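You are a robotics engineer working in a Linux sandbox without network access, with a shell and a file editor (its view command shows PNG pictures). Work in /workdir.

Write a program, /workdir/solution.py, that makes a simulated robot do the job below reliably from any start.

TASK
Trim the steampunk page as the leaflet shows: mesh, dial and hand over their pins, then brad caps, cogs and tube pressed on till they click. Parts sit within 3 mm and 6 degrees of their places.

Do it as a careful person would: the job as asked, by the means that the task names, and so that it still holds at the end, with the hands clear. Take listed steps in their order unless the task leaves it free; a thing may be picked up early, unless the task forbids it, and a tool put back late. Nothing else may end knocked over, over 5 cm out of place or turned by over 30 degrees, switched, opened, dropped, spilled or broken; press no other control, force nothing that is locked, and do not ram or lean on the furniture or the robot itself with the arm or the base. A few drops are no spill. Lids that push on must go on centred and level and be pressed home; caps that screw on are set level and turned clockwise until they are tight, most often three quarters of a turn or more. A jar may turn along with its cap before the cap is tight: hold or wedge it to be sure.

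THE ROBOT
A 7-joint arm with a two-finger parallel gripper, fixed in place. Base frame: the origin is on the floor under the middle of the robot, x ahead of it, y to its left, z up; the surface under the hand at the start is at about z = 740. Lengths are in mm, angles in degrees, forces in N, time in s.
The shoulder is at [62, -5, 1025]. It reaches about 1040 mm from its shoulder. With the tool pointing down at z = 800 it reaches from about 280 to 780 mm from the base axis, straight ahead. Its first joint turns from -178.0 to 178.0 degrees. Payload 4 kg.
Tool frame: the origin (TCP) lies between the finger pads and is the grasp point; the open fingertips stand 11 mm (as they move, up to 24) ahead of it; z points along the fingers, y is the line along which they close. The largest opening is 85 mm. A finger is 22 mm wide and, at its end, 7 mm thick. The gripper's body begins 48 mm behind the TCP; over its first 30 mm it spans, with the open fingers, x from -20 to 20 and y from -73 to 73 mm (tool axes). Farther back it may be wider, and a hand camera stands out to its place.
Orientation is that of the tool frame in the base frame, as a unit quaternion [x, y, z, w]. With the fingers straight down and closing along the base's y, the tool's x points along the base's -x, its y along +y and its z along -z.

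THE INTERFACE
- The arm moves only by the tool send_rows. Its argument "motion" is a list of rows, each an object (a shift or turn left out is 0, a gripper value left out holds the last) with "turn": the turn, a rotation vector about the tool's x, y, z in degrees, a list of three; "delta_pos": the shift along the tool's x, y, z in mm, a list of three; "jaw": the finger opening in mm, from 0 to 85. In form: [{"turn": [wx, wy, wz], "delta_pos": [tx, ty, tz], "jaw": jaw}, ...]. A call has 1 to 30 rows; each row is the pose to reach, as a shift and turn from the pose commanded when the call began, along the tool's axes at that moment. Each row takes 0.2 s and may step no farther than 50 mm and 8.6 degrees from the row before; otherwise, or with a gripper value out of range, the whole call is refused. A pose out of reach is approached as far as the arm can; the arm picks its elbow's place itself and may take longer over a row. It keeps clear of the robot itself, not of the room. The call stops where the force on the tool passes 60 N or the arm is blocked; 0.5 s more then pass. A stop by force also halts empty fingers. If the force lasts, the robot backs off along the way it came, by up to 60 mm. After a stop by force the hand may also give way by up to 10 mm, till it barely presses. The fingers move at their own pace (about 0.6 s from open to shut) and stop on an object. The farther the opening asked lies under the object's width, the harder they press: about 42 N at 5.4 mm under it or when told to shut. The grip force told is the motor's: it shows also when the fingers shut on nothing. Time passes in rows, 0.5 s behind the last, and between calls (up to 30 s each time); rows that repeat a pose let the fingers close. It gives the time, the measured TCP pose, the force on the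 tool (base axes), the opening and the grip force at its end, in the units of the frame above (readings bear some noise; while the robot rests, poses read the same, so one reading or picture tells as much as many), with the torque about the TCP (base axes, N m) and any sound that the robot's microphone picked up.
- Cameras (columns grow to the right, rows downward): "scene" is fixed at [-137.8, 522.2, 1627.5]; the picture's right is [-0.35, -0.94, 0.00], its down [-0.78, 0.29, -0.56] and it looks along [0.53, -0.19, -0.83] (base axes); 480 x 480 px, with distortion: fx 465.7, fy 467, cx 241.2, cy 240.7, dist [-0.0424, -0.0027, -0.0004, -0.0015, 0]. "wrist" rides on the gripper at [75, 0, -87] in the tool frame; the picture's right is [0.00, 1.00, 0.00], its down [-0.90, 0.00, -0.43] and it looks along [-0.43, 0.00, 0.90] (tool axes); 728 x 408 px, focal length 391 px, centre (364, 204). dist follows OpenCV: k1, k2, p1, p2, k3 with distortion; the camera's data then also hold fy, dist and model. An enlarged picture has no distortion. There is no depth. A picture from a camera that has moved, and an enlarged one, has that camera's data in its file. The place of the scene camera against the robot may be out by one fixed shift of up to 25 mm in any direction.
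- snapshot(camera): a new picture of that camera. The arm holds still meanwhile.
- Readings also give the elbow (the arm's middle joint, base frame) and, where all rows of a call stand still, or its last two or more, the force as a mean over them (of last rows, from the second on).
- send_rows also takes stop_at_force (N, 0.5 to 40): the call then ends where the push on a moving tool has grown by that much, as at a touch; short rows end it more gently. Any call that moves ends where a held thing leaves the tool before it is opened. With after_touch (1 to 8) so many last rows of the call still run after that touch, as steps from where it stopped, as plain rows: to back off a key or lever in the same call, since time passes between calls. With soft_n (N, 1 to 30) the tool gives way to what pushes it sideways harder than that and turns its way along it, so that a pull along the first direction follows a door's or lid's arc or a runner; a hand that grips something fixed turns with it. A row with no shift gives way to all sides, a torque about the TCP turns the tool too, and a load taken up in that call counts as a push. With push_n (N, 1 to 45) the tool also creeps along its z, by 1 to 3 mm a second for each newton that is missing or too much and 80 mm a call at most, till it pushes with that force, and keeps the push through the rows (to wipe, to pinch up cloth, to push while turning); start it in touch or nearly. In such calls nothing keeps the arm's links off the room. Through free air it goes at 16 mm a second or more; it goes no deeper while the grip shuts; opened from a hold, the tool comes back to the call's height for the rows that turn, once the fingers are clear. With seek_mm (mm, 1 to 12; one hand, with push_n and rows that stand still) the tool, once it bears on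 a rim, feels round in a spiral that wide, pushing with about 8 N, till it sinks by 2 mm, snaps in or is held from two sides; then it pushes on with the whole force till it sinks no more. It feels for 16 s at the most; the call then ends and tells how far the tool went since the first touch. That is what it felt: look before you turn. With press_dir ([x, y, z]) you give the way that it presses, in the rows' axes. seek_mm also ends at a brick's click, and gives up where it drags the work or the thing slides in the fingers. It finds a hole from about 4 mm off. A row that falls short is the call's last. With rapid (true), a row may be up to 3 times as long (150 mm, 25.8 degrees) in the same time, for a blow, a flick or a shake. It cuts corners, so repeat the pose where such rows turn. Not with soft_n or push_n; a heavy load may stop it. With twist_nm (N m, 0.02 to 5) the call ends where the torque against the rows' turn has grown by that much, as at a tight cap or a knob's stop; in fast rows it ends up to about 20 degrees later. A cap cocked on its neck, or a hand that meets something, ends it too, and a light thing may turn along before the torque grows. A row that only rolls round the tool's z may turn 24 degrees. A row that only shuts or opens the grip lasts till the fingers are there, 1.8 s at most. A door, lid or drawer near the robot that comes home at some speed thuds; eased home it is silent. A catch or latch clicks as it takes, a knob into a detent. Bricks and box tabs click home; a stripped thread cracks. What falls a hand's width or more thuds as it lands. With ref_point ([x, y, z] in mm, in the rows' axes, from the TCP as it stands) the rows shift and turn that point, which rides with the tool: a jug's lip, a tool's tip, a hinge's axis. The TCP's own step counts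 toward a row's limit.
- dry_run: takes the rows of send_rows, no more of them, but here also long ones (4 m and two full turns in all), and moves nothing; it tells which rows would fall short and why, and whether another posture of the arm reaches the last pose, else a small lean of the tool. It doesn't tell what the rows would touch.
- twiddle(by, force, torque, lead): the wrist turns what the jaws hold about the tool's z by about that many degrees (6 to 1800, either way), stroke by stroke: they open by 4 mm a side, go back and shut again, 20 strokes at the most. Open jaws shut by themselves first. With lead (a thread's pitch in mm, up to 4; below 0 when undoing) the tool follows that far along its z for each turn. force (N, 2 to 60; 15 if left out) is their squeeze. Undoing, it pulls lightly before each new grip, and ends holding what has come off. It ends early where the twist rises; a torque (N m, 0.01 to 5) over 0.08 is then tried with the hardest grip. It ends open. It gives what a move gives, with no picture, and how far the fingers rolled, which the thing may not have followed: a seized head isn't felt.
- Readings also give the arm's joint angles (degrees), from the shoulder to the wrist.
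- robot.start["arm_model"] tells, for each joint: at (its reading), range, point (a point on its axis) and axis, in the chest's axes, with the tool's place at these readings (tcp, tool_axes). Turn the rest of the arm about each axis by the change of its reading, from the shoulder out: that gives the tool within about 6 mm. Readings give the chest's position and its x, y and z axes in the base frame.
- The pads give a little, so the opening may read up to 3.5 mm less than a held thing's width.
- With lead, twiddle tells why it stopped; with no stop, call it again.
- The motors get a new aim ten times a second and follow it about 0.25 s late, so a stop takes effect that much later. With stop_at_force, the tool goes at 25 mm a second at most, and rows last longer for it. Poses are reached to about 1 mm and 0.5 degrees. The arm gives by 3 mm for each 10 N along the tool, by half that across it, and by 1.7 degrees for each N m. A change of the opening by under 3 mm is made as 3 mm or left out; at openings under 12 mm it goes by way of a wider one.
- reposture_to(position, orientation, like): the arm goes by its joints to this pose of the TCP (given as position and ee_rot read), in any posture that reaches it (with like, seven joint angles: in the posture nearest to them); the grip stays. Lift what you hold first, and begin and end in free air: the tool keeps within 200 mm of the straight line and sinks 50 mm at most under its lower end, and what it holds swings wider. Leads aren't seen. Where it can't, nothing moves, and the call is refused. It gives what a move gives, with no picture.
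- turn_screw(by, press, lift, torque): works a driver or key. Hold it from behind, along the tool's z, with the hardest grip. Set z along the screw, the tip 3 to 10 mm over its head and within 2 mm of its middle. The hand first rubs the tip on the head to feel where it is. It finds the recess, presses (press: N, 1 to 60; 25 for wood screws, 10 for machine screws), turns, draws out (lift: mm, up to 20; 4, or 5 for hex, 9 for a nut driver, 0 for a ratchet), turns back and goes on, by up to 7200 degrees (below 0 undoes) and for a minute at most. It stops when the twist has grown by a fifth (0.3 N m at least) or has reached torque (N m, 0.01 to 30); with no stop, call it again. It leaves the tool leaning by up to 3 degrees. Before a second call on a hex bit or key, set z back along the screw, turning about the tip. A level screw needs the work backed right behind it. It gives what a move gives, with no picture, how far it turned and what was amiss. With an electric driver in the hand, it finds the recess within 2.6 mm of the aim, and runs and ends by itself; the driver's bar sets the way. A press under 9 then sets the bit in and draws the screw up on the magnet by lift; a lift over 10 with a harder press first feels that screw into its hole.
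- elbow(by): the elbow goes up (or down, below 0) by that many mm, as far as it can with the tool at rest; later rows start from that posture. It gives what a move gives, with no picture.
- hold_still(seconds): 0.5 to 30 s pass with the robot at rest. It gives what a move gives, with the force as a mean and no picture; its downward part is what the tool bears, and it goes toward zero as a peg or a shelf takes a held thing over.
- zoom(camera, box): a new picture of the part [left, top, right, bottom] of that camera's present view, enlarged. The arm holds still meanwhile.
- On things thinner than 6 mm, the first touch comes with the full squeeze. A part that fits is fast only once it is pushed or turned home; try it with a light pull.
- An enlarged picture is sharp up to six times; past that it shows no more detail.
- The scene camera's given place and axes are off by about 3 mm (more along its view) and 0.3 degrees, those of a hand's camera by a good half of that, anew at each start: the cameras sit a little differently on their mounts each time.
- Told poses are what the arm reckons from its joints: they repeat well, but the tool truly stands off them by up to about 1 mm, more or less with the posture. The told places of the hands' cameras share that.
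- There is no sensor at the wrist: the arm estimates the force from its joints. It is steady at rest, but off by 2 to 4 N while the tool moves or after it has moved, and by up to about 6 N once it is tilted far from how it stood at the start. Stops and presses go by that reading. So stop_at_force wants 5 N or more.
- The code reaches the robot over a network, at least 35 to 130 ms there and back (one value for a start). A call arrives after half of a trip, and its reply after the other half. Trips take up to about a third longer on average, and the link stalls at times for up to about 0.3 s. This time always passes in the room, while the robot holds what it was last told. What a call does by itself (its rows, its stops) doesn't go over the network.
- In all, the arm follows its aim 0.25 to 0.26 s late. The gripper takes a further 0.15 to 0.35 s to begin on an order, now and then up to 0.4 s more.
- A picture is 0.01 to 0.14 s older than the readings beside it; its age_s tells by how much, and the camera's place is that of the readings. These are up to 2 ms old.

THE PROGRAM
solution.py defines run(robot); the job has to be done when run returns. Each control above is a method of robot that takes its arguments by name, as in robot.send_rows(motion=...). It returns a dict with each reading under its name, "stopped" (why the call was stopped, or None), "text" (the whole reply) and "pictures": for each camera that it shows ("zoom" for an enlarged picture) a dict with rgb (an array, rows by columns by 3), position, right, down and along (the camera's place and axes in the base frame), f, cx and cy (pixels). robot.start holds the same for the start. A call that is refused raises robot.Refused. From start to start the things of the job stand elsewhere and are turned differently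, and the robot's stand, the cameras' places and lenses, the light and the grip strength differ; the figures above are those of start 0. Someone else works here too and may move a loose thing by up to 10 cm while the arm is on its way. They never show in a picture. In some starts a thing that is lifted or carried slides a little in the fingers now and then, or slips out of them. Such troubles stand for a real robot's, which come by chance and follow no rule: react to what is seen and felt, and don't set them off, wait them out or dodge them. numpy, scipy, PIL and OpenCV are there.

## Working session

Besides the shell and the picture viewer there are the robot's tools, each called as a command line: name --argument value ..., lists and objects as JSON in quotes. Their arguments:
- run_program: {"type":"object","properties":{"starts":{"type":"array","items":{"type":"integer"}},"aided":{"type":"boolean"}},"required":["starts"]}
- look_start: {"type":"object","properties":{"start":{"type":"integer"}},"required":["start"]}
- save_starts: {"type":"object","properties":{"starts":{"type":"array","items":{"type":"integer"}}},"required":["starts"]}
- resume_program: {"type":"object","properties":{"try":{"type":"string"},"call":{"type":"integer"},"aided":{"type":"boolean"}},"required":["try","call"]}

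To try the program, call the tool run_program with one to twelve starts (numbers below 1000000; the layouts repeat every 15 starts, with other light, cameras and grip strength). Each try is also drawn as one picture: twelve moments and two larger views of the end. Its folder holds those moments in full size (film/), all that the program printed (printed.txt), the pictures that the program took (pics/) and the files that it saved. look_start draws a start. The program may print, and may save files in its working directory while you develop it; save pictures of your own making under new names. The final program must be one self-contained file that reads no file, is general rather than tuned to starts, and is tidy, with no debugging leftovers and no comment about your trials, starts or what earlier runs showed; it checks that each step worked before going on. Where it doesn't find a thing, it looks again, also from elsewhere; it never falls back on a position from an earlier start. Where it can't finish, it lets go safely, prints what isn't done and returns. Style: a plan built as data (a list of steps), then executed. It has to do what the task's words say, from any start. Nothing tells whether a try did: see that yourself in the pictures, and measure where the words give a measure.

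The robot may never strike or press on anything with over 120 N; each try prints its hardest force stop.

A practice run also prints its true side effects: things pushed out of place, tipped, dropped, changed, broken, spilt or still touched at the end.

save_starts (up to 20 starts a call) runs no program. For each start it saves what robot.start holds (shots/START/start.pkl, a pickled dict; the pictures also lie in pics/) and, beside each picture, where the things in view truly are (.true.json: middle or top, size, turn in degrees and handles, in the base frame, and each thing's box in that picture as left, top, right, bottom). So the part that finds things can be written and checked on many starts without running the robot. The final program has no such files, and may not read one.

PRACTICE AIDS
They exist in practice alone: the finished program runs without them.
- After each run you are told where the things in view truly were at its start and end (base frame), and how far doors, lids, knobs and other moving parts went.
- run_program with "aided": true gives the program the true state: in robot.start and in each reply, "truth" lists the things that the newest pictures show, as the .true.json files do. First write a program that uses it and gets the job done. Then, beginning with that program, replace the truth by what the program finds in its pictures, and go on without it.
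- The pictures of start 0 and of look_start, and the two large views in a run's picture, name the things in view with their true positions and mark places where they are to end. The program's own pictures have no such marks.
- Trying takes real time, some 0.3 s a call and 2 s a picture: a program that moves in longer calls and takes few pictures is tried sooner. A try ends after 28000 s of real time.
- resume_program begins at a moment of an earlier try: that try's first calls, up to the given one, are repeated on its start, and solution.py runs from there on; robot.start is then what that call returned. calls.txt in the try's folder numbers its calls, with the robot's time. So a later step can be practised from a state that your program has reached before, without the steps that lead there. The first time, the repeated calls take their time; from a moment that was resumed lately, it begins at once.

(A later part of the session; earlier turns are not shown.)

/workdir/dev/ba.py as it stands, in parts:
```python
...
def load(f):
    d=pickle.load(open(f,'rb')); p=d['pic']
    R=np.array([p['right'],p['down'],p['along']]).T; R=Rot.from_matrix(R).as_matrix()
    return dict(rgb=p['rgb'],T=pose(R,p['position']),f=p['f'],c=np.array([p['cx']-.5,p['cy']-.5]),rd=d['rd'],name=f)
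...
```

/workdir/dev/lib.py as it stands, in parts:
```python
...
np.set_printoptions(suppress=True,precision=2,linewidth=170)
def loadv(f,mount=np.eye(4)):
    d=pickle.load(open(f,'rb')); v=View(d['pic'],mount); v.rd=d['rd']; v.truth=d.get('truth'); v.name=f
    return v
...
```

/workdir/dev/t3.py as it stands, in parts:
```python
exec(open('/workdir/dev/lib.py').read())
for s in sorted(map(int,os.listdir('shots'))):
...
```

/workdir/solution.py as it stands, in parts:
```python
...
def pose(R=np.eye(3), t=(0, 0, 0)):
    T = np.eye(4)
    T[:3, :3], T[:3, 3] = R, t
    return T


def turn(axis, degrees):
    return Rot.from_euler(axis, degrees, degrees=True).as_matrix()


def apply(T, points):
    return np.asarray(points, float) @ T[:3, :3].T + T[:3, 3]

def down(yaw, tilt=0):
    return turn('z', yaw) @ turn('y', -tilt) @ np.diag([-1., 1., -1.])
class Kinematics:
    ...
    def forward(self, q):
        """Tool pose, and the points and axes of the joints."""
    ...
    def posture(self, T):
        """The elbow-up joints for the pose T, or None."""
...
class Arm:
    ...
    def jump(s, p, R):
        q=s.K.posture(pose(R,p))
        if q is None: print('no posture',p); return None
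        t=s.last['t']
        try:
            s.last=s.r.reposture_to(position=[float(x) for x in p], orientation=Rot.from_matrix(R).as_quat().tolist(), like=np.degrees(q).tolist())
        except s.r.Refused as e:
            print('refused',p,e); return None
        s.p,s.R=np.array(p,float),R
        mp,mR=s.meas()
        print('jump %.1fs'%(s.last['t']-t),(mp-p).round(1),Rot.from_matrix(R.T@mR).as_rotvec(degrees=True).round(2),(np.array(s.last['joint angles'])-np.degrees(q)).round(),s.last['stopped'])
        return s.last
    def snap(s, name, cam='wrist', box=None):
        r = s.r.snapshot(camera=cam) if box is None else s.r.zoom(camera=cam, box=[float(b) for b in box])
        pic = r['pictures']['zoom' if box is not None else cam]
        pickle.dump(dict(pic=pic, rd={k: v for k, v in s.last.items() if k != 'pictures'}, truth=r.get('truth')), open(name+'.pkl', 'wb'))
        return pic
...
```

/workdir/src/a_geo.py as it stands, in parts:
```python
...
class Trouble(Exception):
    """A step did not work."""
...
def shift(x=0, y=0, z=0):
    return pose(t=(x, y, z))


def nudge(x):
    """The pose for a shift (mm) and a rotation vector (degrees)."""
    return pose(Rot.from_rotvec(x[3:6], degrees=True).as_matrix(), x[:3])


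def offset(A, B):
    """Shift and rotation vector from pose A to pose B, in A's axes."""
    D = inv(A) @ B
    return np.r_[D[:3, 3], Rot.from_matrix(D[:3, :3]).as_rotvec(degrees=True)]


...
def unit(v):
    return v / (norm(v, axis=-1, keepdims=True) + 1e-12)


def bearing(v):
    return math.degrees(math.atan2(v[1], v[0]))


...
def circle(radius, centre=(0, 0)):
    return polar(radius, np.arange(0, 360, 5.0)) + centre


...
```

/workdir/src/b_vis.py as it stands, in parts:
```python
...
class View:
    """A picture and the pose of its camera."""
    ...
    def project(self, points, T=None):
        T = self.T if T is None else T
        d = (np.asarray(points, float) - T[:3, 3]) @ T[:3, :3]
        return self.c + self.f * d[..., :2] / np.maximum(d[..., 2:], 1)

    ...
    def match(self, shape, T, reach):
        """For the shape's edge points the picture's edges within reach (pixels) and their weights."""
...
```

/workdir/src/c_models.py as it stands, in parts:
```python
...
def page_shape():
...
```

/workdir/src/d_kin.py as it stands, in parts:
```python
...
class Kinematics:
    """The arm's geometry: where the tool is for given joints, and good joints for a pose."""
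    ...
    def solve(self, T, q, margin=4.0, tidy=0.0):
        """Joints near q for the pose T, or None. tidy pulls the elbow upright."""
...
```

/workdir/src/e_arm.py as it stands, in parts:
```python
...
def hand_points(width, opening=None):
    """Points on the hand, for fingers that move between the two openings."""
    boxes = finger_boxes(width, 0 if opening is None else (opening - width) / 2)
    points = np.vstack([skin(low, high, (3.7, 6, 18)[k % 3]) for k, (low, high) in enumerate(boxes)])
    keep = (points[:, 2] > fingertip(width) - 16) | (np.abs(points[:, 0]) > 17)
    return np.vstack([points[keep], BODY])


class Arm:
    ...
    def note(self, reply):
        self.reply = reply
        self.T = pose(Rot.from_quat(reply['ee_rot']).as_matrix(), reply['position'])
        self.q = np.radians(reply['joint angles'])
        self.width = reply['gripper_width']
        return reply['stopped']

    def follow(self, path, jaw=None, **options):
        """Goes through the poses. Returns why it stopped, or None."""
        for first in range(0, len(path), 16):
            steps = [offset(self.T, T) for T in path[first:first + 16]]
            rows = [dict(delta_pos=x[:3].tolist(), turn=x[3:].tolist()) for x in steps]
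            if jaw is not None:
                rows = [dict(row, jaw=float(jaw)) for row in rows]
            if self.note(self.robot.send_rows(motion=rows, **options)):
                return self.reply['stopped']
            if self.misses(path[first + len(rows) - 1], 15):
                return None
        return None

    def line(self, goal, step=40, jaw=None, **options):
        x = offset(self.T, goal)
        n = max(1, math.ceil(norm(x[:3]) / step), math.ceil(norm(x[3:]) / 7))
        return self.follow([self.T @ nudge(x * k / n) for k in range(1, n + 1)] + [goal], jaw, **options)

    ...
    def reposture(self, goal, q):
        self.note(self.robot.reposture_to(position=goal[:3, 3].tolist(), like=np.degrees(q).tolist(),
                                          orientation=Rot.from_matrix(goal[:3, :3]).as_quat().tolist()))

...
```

```bash
cd /workdir/src
cat > f_ground.py <<'E'
# ---------------------------------------------------------------- planning

TABLE, BOARD = -13.0, -4.0
CRUISE = 42.0
PINS = [(40, 62, 24), (40, 98, 12), (-50, 71, 10.2), (-50, -1, 10.2), (50, -70, 10.2), (16.4, -36.4, 10.2), (44.7, -16.6, 10.2)]
FIXTURES = ([(box(620, 290), BOARD), (box(187, 251), 0)]
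            + [(box(9, 184, (x, 0)), 4) for x in (-98.5, 98.5)] + [(box(124, 9, (0, y)), 4) for y in (-130.5, 130.5)]
            + [(circle(2, (x, y)), z) for x, y, z in PINS]
            + [(box(6, 21, (x, -88)), 11.5) for x in (-65, -27)])


class Ground:
    """How high the things on the table stand, on a 1 mm grid of the page's frame."""
    LOW = np.array([-750, -500])

    def __init__(self, page, things=()):
        self.frame = inv(page)
        self.z = np.full((1200, 1500), TABLE, np.float32)
        for outline, z in FIXTURES:
            self.add(outline, z)
        for shape, T in things:
            for outlines, z0, z1 in shape.slabs:
                p = apply(self.frame @ T, np.vstack([np.c_[outlines[0], np.full(len(outlines[0]), z)] for z in (z0, z1)]))
                self.add(p[:, :2], p[:, 2].max())
        self.z = cv2.dilate(self.z, np.ones((3, 3), np.uint8))

    def add(self, outline, z):
        hull = cv2.convexHull(np.round(outline - self.LOW).astype(np.int32))
        x, y, w, h = cv2.boundingRect(hull)
        patch = self.z[max(y, 0):y + h, max(x, 0):x + w]
        if patch.size:
            np.maximum(patch, cv2.fillConvexPoly(patch.copy(), hull - (max(x, 0), max(y, 0)), float(z)), out=patch)

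    def height(self, p):
        i = np.clip(np.round(p[..., :2] - self.LOW).astype(int), 0, np.array(self.z.shape[::-1]) - 1)
        return self.z[i[..., 1], i[..., 0]]

    def clearance(self, T, points):
        """How far the points stay above everything at the pose or poses T, and how far from
        the space behind the board where the leaflet stands."""
        F = self.frame @ T
        p = points @ np.swapaxes(F[..., :3, :3], -1, -2) + F[..., None, :3, 3]
        leaflet = np.maximum.reduce([215 + 0.33 * (p[..., 2] - TABLE) - p[..., 1], np.abs(p[..., 0]) - 270, p[..., 2] - 260])
        return (p[..., 2] - self.height(p)).min(-1), leaflet.min(-1)


E
cat > g_job.py <<'E'
class Job:
    def __init__(self, robot):
        self.robot, self.arm = robot, Arm(robot)
        self.kin = self.arm.kin
        self.print = page_shape()
        self.page = None
        self.things = []
        self.load = np.zeros((0, 3))

    def ground(self, without=None):
        return Ground(self.page, [(t.kind.shape, t.T) for t in self.things if t is not without])

    def above(self, T, width):
        """The pose straight over T at which the fingers and their load pass over everything."""
        points = np.vstack([hand_points(width), self.load])
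        return shift(z=max(0, self.page[2, 3] + CRUISE - apply(T, points)[:, 2].min())) @ T

    def travel(self, goal, jaw=None):
        """Takes the hand through free air to the goal."""
        arm, q = self.arm, self.kin.posture(goal)
        if q is None:
            raise Trouble('out of reach')
        raised = self.above(arm.T, arm.width)
        if arm.misses(raised, 5):
            arm.line(raised)
        ground, points = self.ground(), np.vstack([hand_points(max(arm.width, jaw or 0)), self.load])
        start, end = arm.T[:3, 3], goal[:3, 3]
        sweep = np.degrees(np.abs(q - arm.q)).sum()
        turns = Rot.from_matrix([self.kin.forward(arm.q + s * (q - arm.q))[0][:3, :3] for s in np.linspace(0, 1, 13)])
        sweep = np.degrees((turns[:-1].inv() * turns[1:]).magnitude()).max() * 12
        for detour in (0, 40, 80, 140):
            bulge = detour * unit(apply(self.page, (0, -60, 200)) - (start + end) / 2)
            n = math.ceil(max(1, sweep / 7, (norm(end - start) + 3.2 * detour) / 42))
            path = np.array([pose(self.kin.forward(arm.q + s * (q - arm.q))[0][:3, :3], start + s * (end - start) + bulge * math.sin(math.pi * s))
                             for s in np.arange(1, n) / n] + [goal] * 2)
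            over, behind = ground.clearance(path, points)
            ends = ground.clearance(np.array([arm.T, goal]), points)
            if over.min() > min(8, ends[0].min() - 1) and behind.min() > min(15, ends[1].min() - 1):
                break
        stopped = arm.follow(list(path), jaw)
        print('travel', n, detour, offset(goal, arm.T).round(1), np.degrees(arm.q - q).round(), stopped)  #DEV
        if not stopped and (arm.misses(goal, 3) or abs(arm.q[2] - q[2]) > math.radians(40)):
            arm.reposture(goal, q)
            print('   reposture', offset(goal, arm.T).round(1), np.degrees(arm.q - q).round())  #DEV
        if arm.misses(goal, 3):
            raise Trouble('the hand did not get there')

    def stances(self, point, distance, sides=(0,), yaws=None, tilt=0):
        """Tool poses of one orientation from which the hand camera sees the point, one for each
        of the angles off to its side."""
        ground, points = self.ground(), hand_points(85)
        outward = bearing(point)
        now = bearing(-self.arm.T[:3, 0])
        best = None
        for lean in (0, 15, 30):
            for rank, yaw in enumerate(outward + np.arange(60, 301, 30) if yaws is None else yaws):
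                R = turn('z', outward) @ turn('y', -lean) @ down(yaw - outward, tilt)
                rays = [R @ self.arm.camera[:3, :3] @ unit(np.array([math.tan(math.radians(s)), -0.2, 1])) for s in sides]
                poses = [pose(R, point - distance * ray - R @ self.arm.camera[:3, 3]) for ray in rays]
                over, behind = ground.clearance(np.array(poses), points)
                postures = [self.kin.posture(T) for T in poses]
                if over.min() > 12 and behind.min() > 10 and all(q is not None for q in postures):
                    cost = max(map(self.kin.strain, postures)) + lean / 15 + abs((yaw - now + 180) % 360 - 180) / 120
                    if best is None or cost < best[0]:
                        best = cost, poses
            if best is not None and best[0] < (lean + 15) / 15:
                break
        if best is None:
            raise Trouble('no place to look from')
        return sorted(best[1], key=lambda T: norm(T[:3, 3] - self.arm.T[:3, 3]))

    def look(self, point, distance, field=None, **how):
        views = []
        for T in self.stances(point, distance, **how):
            self.travel(T, 85)
            views.append(self.arm.snap(point, field))
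        return views

    def calibrate(self):
        """Finds the page's exact pose and how the hand camera sits on its mount."""
        views, back = [], bearing(self.page[:3, 3]) + 180
        for yaw, tilt, distance in ((-100, 0, 220), (-70, 25, 190), (0, -30, 200), (70, 25, 190), (100, -15, 200)):
            views += self.look(self.page[:3, 3], distance, yaws=[back + yaw, back + 0.7 * yaw], tilt=tilt)
        found = []
        for v in views:
            points, target, normal, weight = v.match(self.print, fit(self.print, [v], self.page, 4, spread=(5, 5, 3, .5, .5, 2)), 2)
            found.append((v, *(a[weight > 0.3] for a in (points, target, normal))))

        def misses(x):
            out = [x[:6] / (2, 2, 2, .2, .2, .2), x[9:11] / 0.05, x[12:] / 0.15]
            for (v, points, target, normal), stray in zip(found, x[12:].reshape(-1, 3)):
                uv = v.project(apply(self.page @ nudge(x[6:12]), points) + stray, v.told @ nudge(x[:6]))
                out.append(((uv - target) * normal).sum(1))
            return np.concatenate(out)

        x = least_squares(misses, np.zeros(12 + 3 * len(views)), loss='soft_l1').x
        self.arm.mount, self.page = nudge(x[:6]), self.page @ nudge(x[6:12])
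        print('calibrated', x[:6].round(2), self.page[:3, 3].round(2), Rot.from_matrix(self.page[:3, :3]).as_euler('xyz', degrees=True).round(2), x[12:].round(2), [len(f[1]) for f in found])  #DEV
        return views


E
cat > ../dev/hooks.py <<'E'


import pickle, time, traceback
np.set_printoptions(suppress=True, precision=2, linewidth=200)
class Tape:
    def __init__(s, robot):
        s.robot, s.start, s.Refused, s.log = robot, robot.start, robot.Refused, []
        s.truth = {}
        s.see(robot.start)
    def see(s, r):
        if r.get('truth'): s.last_truth = r['truth']
    def __getattr__(s, name):
        def call(**kw):
            try:
                r = getattr(s.robot, name)(**kw)
            except s.Refused as e:
                s.log.append((name, kw, 'refused: %s' % e)); print('REFUSED', name, e); raise
            s.log.append((name, kw, r)); s.see(r)
            return r
        return call
    def save(s):
        def pack(r):
            if isinstance(r, dict) and r.get('pictures'):
                r = dict(r, pictures={k: dict(p, rgb=cv2.imencode('.png', p['rgb'])[1]) for k, p in r['pictures'].items()})
            return r
        pickle.dump((pack(s.start), [(n, k, pack(r)) for n, k, r in s.log]), open('tape.pkl', 'wb'))
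E
cat > ../dev/collect.py <<'E'
def run(robot):
    robot = Tape(robot)
    try:
        job = Job(robot); arm = job.arm
        st = robot.start
        tr = {}
        def take(lst):
            for t in lst or []:
                k = t['name']
                if 'brad' in k:
                    near = [n for n in tr if 'brad' in n and norm(np.subtract(tr[n]['centre'], t['centre'])) < 12]
                    k = near[0] if near else k + str(len(tr))
                tr[k] = t
        take(st['truth'])
        m = tr['stiffened mesh patch']
        M = pose(turn('z', m['yaw']), m['centre']); job.page = M @ shift(165, -65, 753 - m['centre'][2])
        out = dict(cal=job.calibrate())
        out['page'], out['mount'] = job.page, arm.mount
        yaw = bearing(job.page[:3, 0]); out['survey'] = []
        xs = [-340, -170, 0, 170, 340]
        if (inv(job.page) @ arm.T)[0, 3] > 0: xs = xs[::-1]
        for x in xs:
            v = job.look(apply(job.page, (x, 0, 0)), 390, 255, yaws=[yaw, yaw + 180], tilt=-10)[0]
            v.truth = robot.last_truth; take(v.truth); out['survey'].append(v)
        out['close'] = []
        names = [n for n in tr if any(w in n for w in ('patch', 'dial', 'watch hand', 'brad', 'cog', 'tube'))]
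        for n in sorted(names, key=lambda n: apply(inv(job.page), tr[n]['centre'])[0] * np.sign(xs[0])):
            field = 130 if 'patch' in n else 110 if 'dial' in n else 85 if 'large' in n or 'tube' in n else 60
            try:
                vs = job.look(np.array(tr[n]['centre']) + np.random.randn(3) * 2, 180, field, sides=(-24, 24))
                out['close'].append((n, robot.last_truth, vs))
            except Trouble as e: print(n, e)
        def d(v): return {k: x for k, x in v.__dict__.items() if k != 'blurs'}
        out['cal'] = [d(v) for v in out['cal']]; out['survey'] = [d(v) for v in out['survey']]
        out['close'] = [(n, t, [d(v) for v in vs]) for n, t, vs in out['close']]
        pickle.dump(out, open('data.pkl', 'wb'))
        print('t', arm.reply['t'], len(robot.log))
    except Exception:
        traceback.print_exc(); print(traceback.format_exc())
E
cat > ../build.py <<'E'
import glob,sys,re
src=''.join(open(f).read() for f in sorted(glob.glob('/workdir/src/*.py')))
if sys.argv[1:]==['final']:
    src=''.join(l for l in src.splitlines(True) if '#DEV' not in l).rstrip()+'\n'
else:
    src+=open('/workdir/dev/hooks.py').read()
    for f in sys.argv[1:]: src+='\n\n'+open(f'/workdir/dev/{f}.py').read()
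open('/workdir/solution.py','w').write(src)
compile(src,'solution.py','exec')
E
cd ..; python build.py collect; python -c "import solution"
```

```text
(no output)
```

run_program --starts '[11]' --aided true

```text
start 11: the program ran to its end; ended at 12 s after 6 calls; force stops 0; side effects: none; picture: runs/007_start11/film.png
truly, at the start (base frame, mm): stiffened mesh patch middle [525.0, 240.0, 758.0], turned -90.0 degrees; pocket watch dial middle [573.0, -217.0, 753.0], turned 157.0 degrees; red watch hand middle [619.0, 90.0, 745.0], turned -67.0 degrees; silver brad cap middle [477.0, -41.0, 755.0], turned 100.0 degrees; silver brad cap middle [284.0, -51.0, 747.0], turned 75.0 degrees; silver brad cap middle [301.0, 32.0, 746.0], turned 57.0 degrees; large page cog middle [434.0, 398.0, 753.0], turned -9.0 degrees; middle page cog middle [368.0, 357.0, 756.0], turned 87.0 degrees; small page cog middle [303.0, 343.0, 752.0], turned 104.0 degrees; teal glitter tube middle [603.0, 359.0, 756.0], turned 53.0 degrees; mesh-printed board page middle [460.0, 75.0, 763.0], turned -90.0 degrees; page project board middle [460.0, 75.0, 748.0], turned -90.0 degrees; page leaflet middle [787.0, 74.0, 873.0], turned -80.0 degrees
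truly, at the end (base frame, mm): stiffened mesh patch middle [525.0, 240.0, 758.0], turned -90.0 degrees; pocket watch dial middle [573.0, -217.0, 753.0], turned 157.0 degrees; red watch hand middle [619.0, 90.0, 745.0], turned -67.0 degrees; silver brad cap middle [477.0, -41.0, 755.0], turned 100.0 degrees; silver brad cap middle [284.0, -51.0, 747.0], turned 75.0 degrees; silver brad cap middle [301.0, 32.0, 746.0], turned 57.0 degrees; large page cog middle [434.0, 398.0, 753.0], turned -9.0 degrees; middle page cog middle [368.0, 357.0, 756.0], turned 87.0 degrees; small page cog middle [303.0, 343.0, 752.0], turned 104.0 degrees; teal glitter tube middle [603.0, 359.0, 756.0], turned 53.0 degrees; mesh-printed board page middle [460.0, 75.0, 763.0], turned -90.0 degrees; page project board middle [460.0, 75.0, 748.0], turned -90.0 degrees; page leaflet middle [787.0, 74.0, 873.0], turned -80.0 degrees
travel 40 0 [ 0.6  0.1  0.4 -0.2  0.   0.1] [ 4.  0.  6.  0. -4.  0.  3.] None
travel 7 0 [-0.7 -0.5 -0.9  0.   0.2 -0.1] [ -7.   1. -10.  -0.   6.  -2.  -6.] None
Traceback (most recent call last):
  File "solution.py", line 716, in run
    out = dict(cal=job.calibrate())
                   ~~~~~~~~~~~~~^^
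  File "solution.py", line 653, in calibrate
    views += self.look(self.page[:3, 3], distance, yaws=[back + yaw, back + 0.7 * yaw], tilt=tilt)
             ~~~~~~~~~^^^^^^^^^^^^^^^^^^^^^^^^^^^^^^^^^^^^^^^^^^^^^^^^^^^^^^^^^^^^^^^^^^^^^^^^^^^^
  File "solution.py", line 644, in look
    for T in self.stances(point, distance, **how):
             ~~~~~~~~~~~~^^^^^^^^^^^^^^^^^^^^^^^^
  File "solution.py", line 639, in stances
    raise Trouble('no place to look from')
<run_path>.Trouble: no place to look from
Traceback (most recent call last):
  File "solution.py", line 716, in run
    out = dict(cal=job.calibrate())
                   ~~~~~~~~~~~~~^^
  File "solution.py", line 653, in calibrate
    views += self.look(self.page[:3, 3], distance, yaws=[back + yaw, back + 0.7 * yaw], tilt=tilt)
             ~~~~~~~~~^^^^^^^^^^^^^^^^^^^^^^^^^^^^^^^^^^^^^^^^^^^^^^^^^^^^^^^^^^^^^^^^^^^^^^^^^^^^
  File "solution.py", line 644, in look
    for T in self.stances(point, distance, **how):
             ~~~~~~~~~~~~^^^^^^^^^^^^^^^^^^^^^^^^
  File "solution.py", line 639, in stances
    raise Trouble('no place to look from')
<run_path>.Trouble: no place to look from
```

```bash
cd /workdir; cat > dev/lib2.py <<'E'
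import glob,sys,os,json,pickle,time
exec(''.join(open(f).read() for f in sorted(glob.glob('/workdir/src/*.py'))))
np.set_printoptions(suppress=True,precision=2,linewidth=190)
_s=open('/workdir/dev/lib.py').read()
exec(_s[_s.index('def loadv'):])
def mkview(d):
    v=View.__new__(View); v.__dict__.update(d); v.blurs={}; return v
def truth(s):
    d=json.load(open(f'/workdir/shots/{s}/pics/000_scene.true.json'))
    return d if isinstance(d,list) else d['things'] if 'things' in d else d[list(d)[0]]
def truepage(L):
    m=[t for t in L if 'patch' in t['name']][0]
    return pose(turn('z', m['yaw']), m['centre']) @ shift(165, -65, 753 - m['centre'][2])
class Fake:
    class Refused(Exception): pass
    def __init__(s,n):
        s.start=pickle.load(open(f'/workdir/shots/{n}/start.pkl','rb')); s.k=Kinematics(s.start); s.q=s.k.q0.copy(); s.T=s.k.tool.copy(); s.w=85; s.t=0
    def rep(s): return dict(stopped=None,text='',t=s.t,position=s.T[:3,3].copy(),ee_rot=Rot.from_matrix(s.T[:3,:3]).as_quat(),gripper_width=s.w,**{'joint angles':np.degrees(s.q)})
    def send_rows(s,motion,**kw):
        T0=s.T; prev=np.eye(4); assert len(motion)<=30
        for r in motion:
            N=nudge(np.r_[r['delta_pos'],r['turn']]); x=offset(prev,N); prev=N
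            assert norm(x[:3])<=50 and norm(x[3:])<=8.6,x
            q=s.k.solve(T0@N,s.q,margin=0,tidy=.3); s.w=r.get('jaw',s.w); s.t+=.2
            if q is None: print('   SHORT'); break
            s.q,s.T=q,T0@N
        return s.rep()
    def reposture_to(s,position,orientation,like):
        s.q=np.radians(like); s.T=pose(Rot.from_quat(orientation).as_matrix(),position); return s.rep()
    def snapshot(s,camera): return dict(pictures=s.start['pictures'])
    def zoom(s,camera,box): return dict(pictures=dict(zoom=s.start['pictures'][camera]))
E
cat > dev/t4.py <<'E'
exec(open('/workdir/dev/lib2.py').read())
for s in range(15):
    job=Job(Fake(s)); job.page=truepage(truth(s)); back=bearing(job.page[:3,3])+180
    r=[]
    for yaw, tilt, distance in ((-100, 0, 220), (-70, 25, 190), (0, -30, 200), (0,-15,200),(70, 25, 190), (100, -15, 200)):
        try: T=job.stances(job.page[:3,3],distance,yaws=[back+yaw,back+.7*yaw],tilt=tilt)[0]; r.append(np.degrees(job.kin.posture(T)).round()[[3,5,6]])
        except Trouble: r.append(None)
    print(s,round(norm(job.page[:2,3])),r)
E
python dev/t4.py
```

```text
0 561 [array([  84.,   58., -107.]), array([ 75.,  71., -51.]), array([134., -11.,  -9.]), array([114.,  23.,  -9.]), array([69., 77., 45.]), array([ 81.,  61., 118.])]
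1 622 [array([  66.,   67., -107.]), array([ 55.,  81., -56.]), array([122.,  -3., -12.]), array([101.,  30.,  -8.]), array([47., 88., 50.]), array([ 63.,  70., 113.])]
2 565 [array([  81.,   59., -107.]), array([ 73.,  72., -52.]), array([133., -10., -10.]), array([113.,  24., -10.]), array([67., 78., 45.]), array([ 79.,  62., 117.])]
3 561 [array([  84.,   58., -107.]), array([ 75.,  71., -51.]), array([134., -11.,  -9.]), array([114.,  23.,  -9.]), array([69., 77., 45.]), array([ 81.,  61., 117.])]
4 461 [array([ 109.,   46., -103.]), array([ 99.,  61., -39.]), None, array([136.,  12.,  -1.]), array([99., 62., 39.]), array([104.,  51., 128.])]
5 615 [array([  69.,   65., -107.]), array([ 59.,  79., -55.]), array([124.,  -5., -11.]), array([103.,  28.,  -8.]), array([52., 85., 50.]), array([ 66.,  69., 114.])]
6 622 [array([  66.,   67., -107.]), array([ 55.,  81., -56.]), array([122.,  -3., -12.]), array([101.,  30.,  -8.]), array([47., 88., 50.]), array([ 63.,  70., 113.])]
7 515 [array([  92.,   54., -108.]), array([ 85.,  66., -48.]), array([141., -16.,   7.]), array([121.,  19., -12.]), array([79., 72., 42.]), array([ 90.,  56., 119.])]
8 561 [array([  84.,   58., -107.]), array([ 75.,  71., -51.]), array([134., -11.,  -9.]), array([114.,  23.,  -9.]), array([69., 77., 45.]), array([ 81.,  61., 118.])]
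9 574 [array([  78.,   61., -107.]), array([ 69.,  74., -53.]), array([131.,  -9., -11.]), array([110.,  25., -10.]), array([63., 80., 46.]), array([ 76.,  63., 116.])]
10 492 [array([ 102.,   49., -105.]), array([ 93.,  63., -43.]), None, array([129.,  16.,  -6.]), array([91., 66., 40.]), array([ 98.,  53., 124.])]
11 466 [array([ 108.,   47., -104.]), array([ 99.,  61., -40.]), None, array([134.,  13.,  -3.]), array([97., 62., 39.]), array([103.,  51., 127.])]
12 511 [array([  94.,   53., -108.]), array([ 87.,  66., -47.]), None, array([123.,  19., -12.]), array([81., 71., 41.]), array([ 92.,  56., 120.])]
13 635 [array([  61.,   69., -107.]), array([ 49.,  84., -58.]), array([119.,  -1., -13.]), array([97., 32., -8.]), array([40., 91., 52.]), array([ 58.,  73., 112.])]
14 565 [array([  81.,   59., -107.]), array([ 73.,  72., -52.]), array([133., -10., -10.]), array([113.,  24., -10.]), array([67., 78., 45.]), array([ 79.,  62., 117.])]
```

```bash
cd /workdir; python - <<'E'
p='/workdir/src/g_job.py'
s=open(p).read()
s=s.replace("((-100, 0, 220), (-70, 25, 190), (0, -30, 200), (70, 25, 190), (100, -15, 200))","((-110, -25, 200), (-70, 25, 190), (0, -5, 220), (70, 25, 190), (110, -25, 200))")
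s=s.replace("for lean in (0, 15, 30):","for lean in (0, 15, -15, 30):").replace("+ lean / 15 +","+ abs(lean) / 15 +").replace("best[0] < (lean + 15) / 15:","best[0] < 1 + abs(lean) / 15:")
s=s.replace("        sweep = np.degrees(np.abs(q - arm.q)).sum()\n","")
open(p,'w').write(s)
E
cat > dev/t4.py <<'E'
exec(open('/workdir/dev/lib2.py').read())
for s in range(15):
    print('=====',s)
    job=Job(Fake(s)); L=truth(s); job.page=truepage(L); back=bearing(job.page[:3,3])+180
    for yaw, tilt, distance in ((-110, -25, 200), (-70, 25, 190), (0, -5, 220), (70, 25, 190), (110, -25, 200)):
        job.look(job.page[:3,3],distance,yaws=[back+yaw,back+.7*yaw],tilt=tilt)
    yaw = bearing(job.page[:3, 0])
    for x in [-340, -170, 0, 170, 340]:
        try: job.look(apply(job.page, (x, 0, 0)), 390, 255, yaws=[yaw, yaw + 180], tilt=-10)
        except Trouble as e: print('FAIL survey',x,e)
    for t in L:
        if t['size'][1]<100:
            try: job.look(np.array(t['centre']),180,60,sides=(-24,24))
            except Trouble as e: print('FAIL',t['name'],e)
E
time python dev/t4.py > /tmp/o.txt; grep -v "^travel [0-9]* 0" /tmp/o.txt; head -40 /tmp/o.txt
```

```text
===== 0
===== 1
===== 2
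===== 3
===== 4
===== 5
===== 6
===== 7
===== 8
===== 9
===== 10
===== 11
travel 22 140 [ 0. -0.  0.  0. -0.  0.] [-0.  0. -0. -0.  0. -0. -0.] None
===== 12
travel 11 40 [ 0.  0.  0.  0.  0. -0.] [ 0. -0.  0.  0. -0.  0.  0.] None
===== 13
===== 14
===== 0
travel 36 0 [ 0.  0.  0. -0.  0.  0.] [ 0. -0.  0.  0. -0. -0.  0.] None
travel 11 0 [-0.  0. -0. -0. -0. -0.] [-0.  0. -0. -0.  0. -0. -0.] None
travel 12 0 [ 0.  0.  0. -0.  0. -0.] [-0.  0. -0. -0.  0.  0. -0.] None
travel 9 0 [-0. -0.  0. -0. -0. -0.] [-0.  0. -0. -0.  0.  0. -0.] None
travel 12 0 [-0.  0.  0. -0.  0.  0.] [ 0. -0.  0.  0. -0.  0.  0.] None
travel 11 0 [ 0. -0.  0. -0. -0. -0.] [ 0. -0.  0.  0. -0.  0.  0.] None
travel 5 0 [0. 0. 0. 0. 0. 0.] [ 0. -0.  0.  0. -0.  0.  0.] None
travel 5 0 [-0.  0. -0.  0.  0. -0.] [ 0. -0.  0.  0. -0.  0.  0.] None
travel 5 0 [ 0.  0.  0. -0.  0. -0.] [ 0. -0.  0.  0. -0.  0.  0.] None
travel 5 0 [-0. -0.  0.  0.  0. -0.] [ 0. -0.  0.  0. -0.  0.  0.] None
travel 13 0 [ 0.  0. -0. -0.  0.  0.] [ 0. -0.  0.  0. -0.  0.  0.] None
travel 4 0 [-0.  0.  0.  0.  0.  0.] [-0.  0. -0. -0.  0. -0. -0.] None
travel 11 0 [ 0.  0.  0.  0. -0. -0.] [ 0. -0.  1.  0. -1.  0.  0.] None
travel 4 0 [ 0.  0.  0. -0.  0.  0.] [-0.  0. -0. -0.  0. -0. -0.] None
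travel 3 0 [-0. -0.  0.  0. -0. -0.] [-0.  0. -0. -0.  0. -0. -0.] None
travel 4 0 [-0. -0.  0. -0.  0.  0.] [ 0. -0.  0.  0. -0.  0.  0.] None
travel 6 0 [ 0. -0.  0.  0.  0.  0.] [ 0. -0.  0.  0. -0.  0.  0.] None
travel 4 0 [ 0.  0.  0. -0. -0. -0.] [ 0. -0.  0.  0. -0.  0.  0.] None
travel 3 0 [0. 0. 0. 0. 0. 0.] [ 0. -0.  1.  0. -1.  0.  1.] None
travel 4 0 [-0.  0.  0.  0.  0.  0.] [-0.  0. -0. -0.  0. -0. -0.] None
travel 4 0 [0. 0. 0. 0. 0. 0.] [ 0. -0.  1.  0. -0.  0.  0.] None
travel 4 0 [ 0.  0.  0.  0.  0. -0.] [-0.  0. -0. -0.  0. -0. -0.] None
travel 11 0 [-0. -0.  0.  0.  0.  0.] [ 0. -0.  0.  0. -0.  0.  0.] None
travel 4 0 [ 0.  0.  0. -0. -0.  0.] [ 0. -0.  0.  0. -0.  0.  0.] None
travel 2 0 [-0.  0.  0. -0. -0.  0.] [-0.  0. -0. -0.  0.  0. -0.] None
travel 4 0 [ 0.  0.  0.  0. -0.  0.] [ 0. -0.  0.  0. -0.  0.  0.] None
travel 4 0 [ 0.  0.  0.  0.  0. -0.] [-0.  0. -0. -0.  0. -0. -0.] None
travel 4 0 [ 0.  0.  0.  0.  0. -0.] [-0.  0. -0. -0.  0. -0. -0.] None
travel 9 0 [ 0. -0.  0.  0. -0. -0.] [-0.  0. -0. -0.  0. -0. -0.] None
travel 4 0 [ 0.  0.  0. -0.  0.  0.] [-0.  0. -0. -0.  0. -0. -0.] None
===== 1
travel 35 0 [0. 0. 0. 0. 0. 0.] [ 0. -0.  0.  0. -0. -0.  0.] None
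travel 11 0 [ 0.  0.  0. -0. -0.  0.] [-0.  0. -0. -0.  0. -0. -0.] None
travel 12 0 [ 0. -0.  0. -0.  0. -0.] [-0.  0. -0. -0.  0.  0. -0.] None
travel 12 0 [ 0.  0.  0.  0. -0. -0.] [-0.  0. -0. -0.  0.  0. -0.] None
travel 10 0 [ 0. -0.  0. -0. -0. -0.] [-0.  0. -0. -0.  0. -0. -0.] None
travel 10 0 [-0.  0. -0.  0.  0.  0.] [ 0. -0.  0.  0. -0.  0.  0.] None
travel 4 0 [ 0. -0.  0.  0. -0. -0.] [ 0. -0.  0.  0. -0.  0.  0.] None
travel 5 0 [ 0.  0. -0.  0.  0. -0.] [ 0. -0.  0.  0. -0.  0.  0.] None
real	0m19.704s
user	0m18.621s
sys	0m1.261s
```

```bash
cd /workdir; python build.py collect
```

```text
(no output)
```

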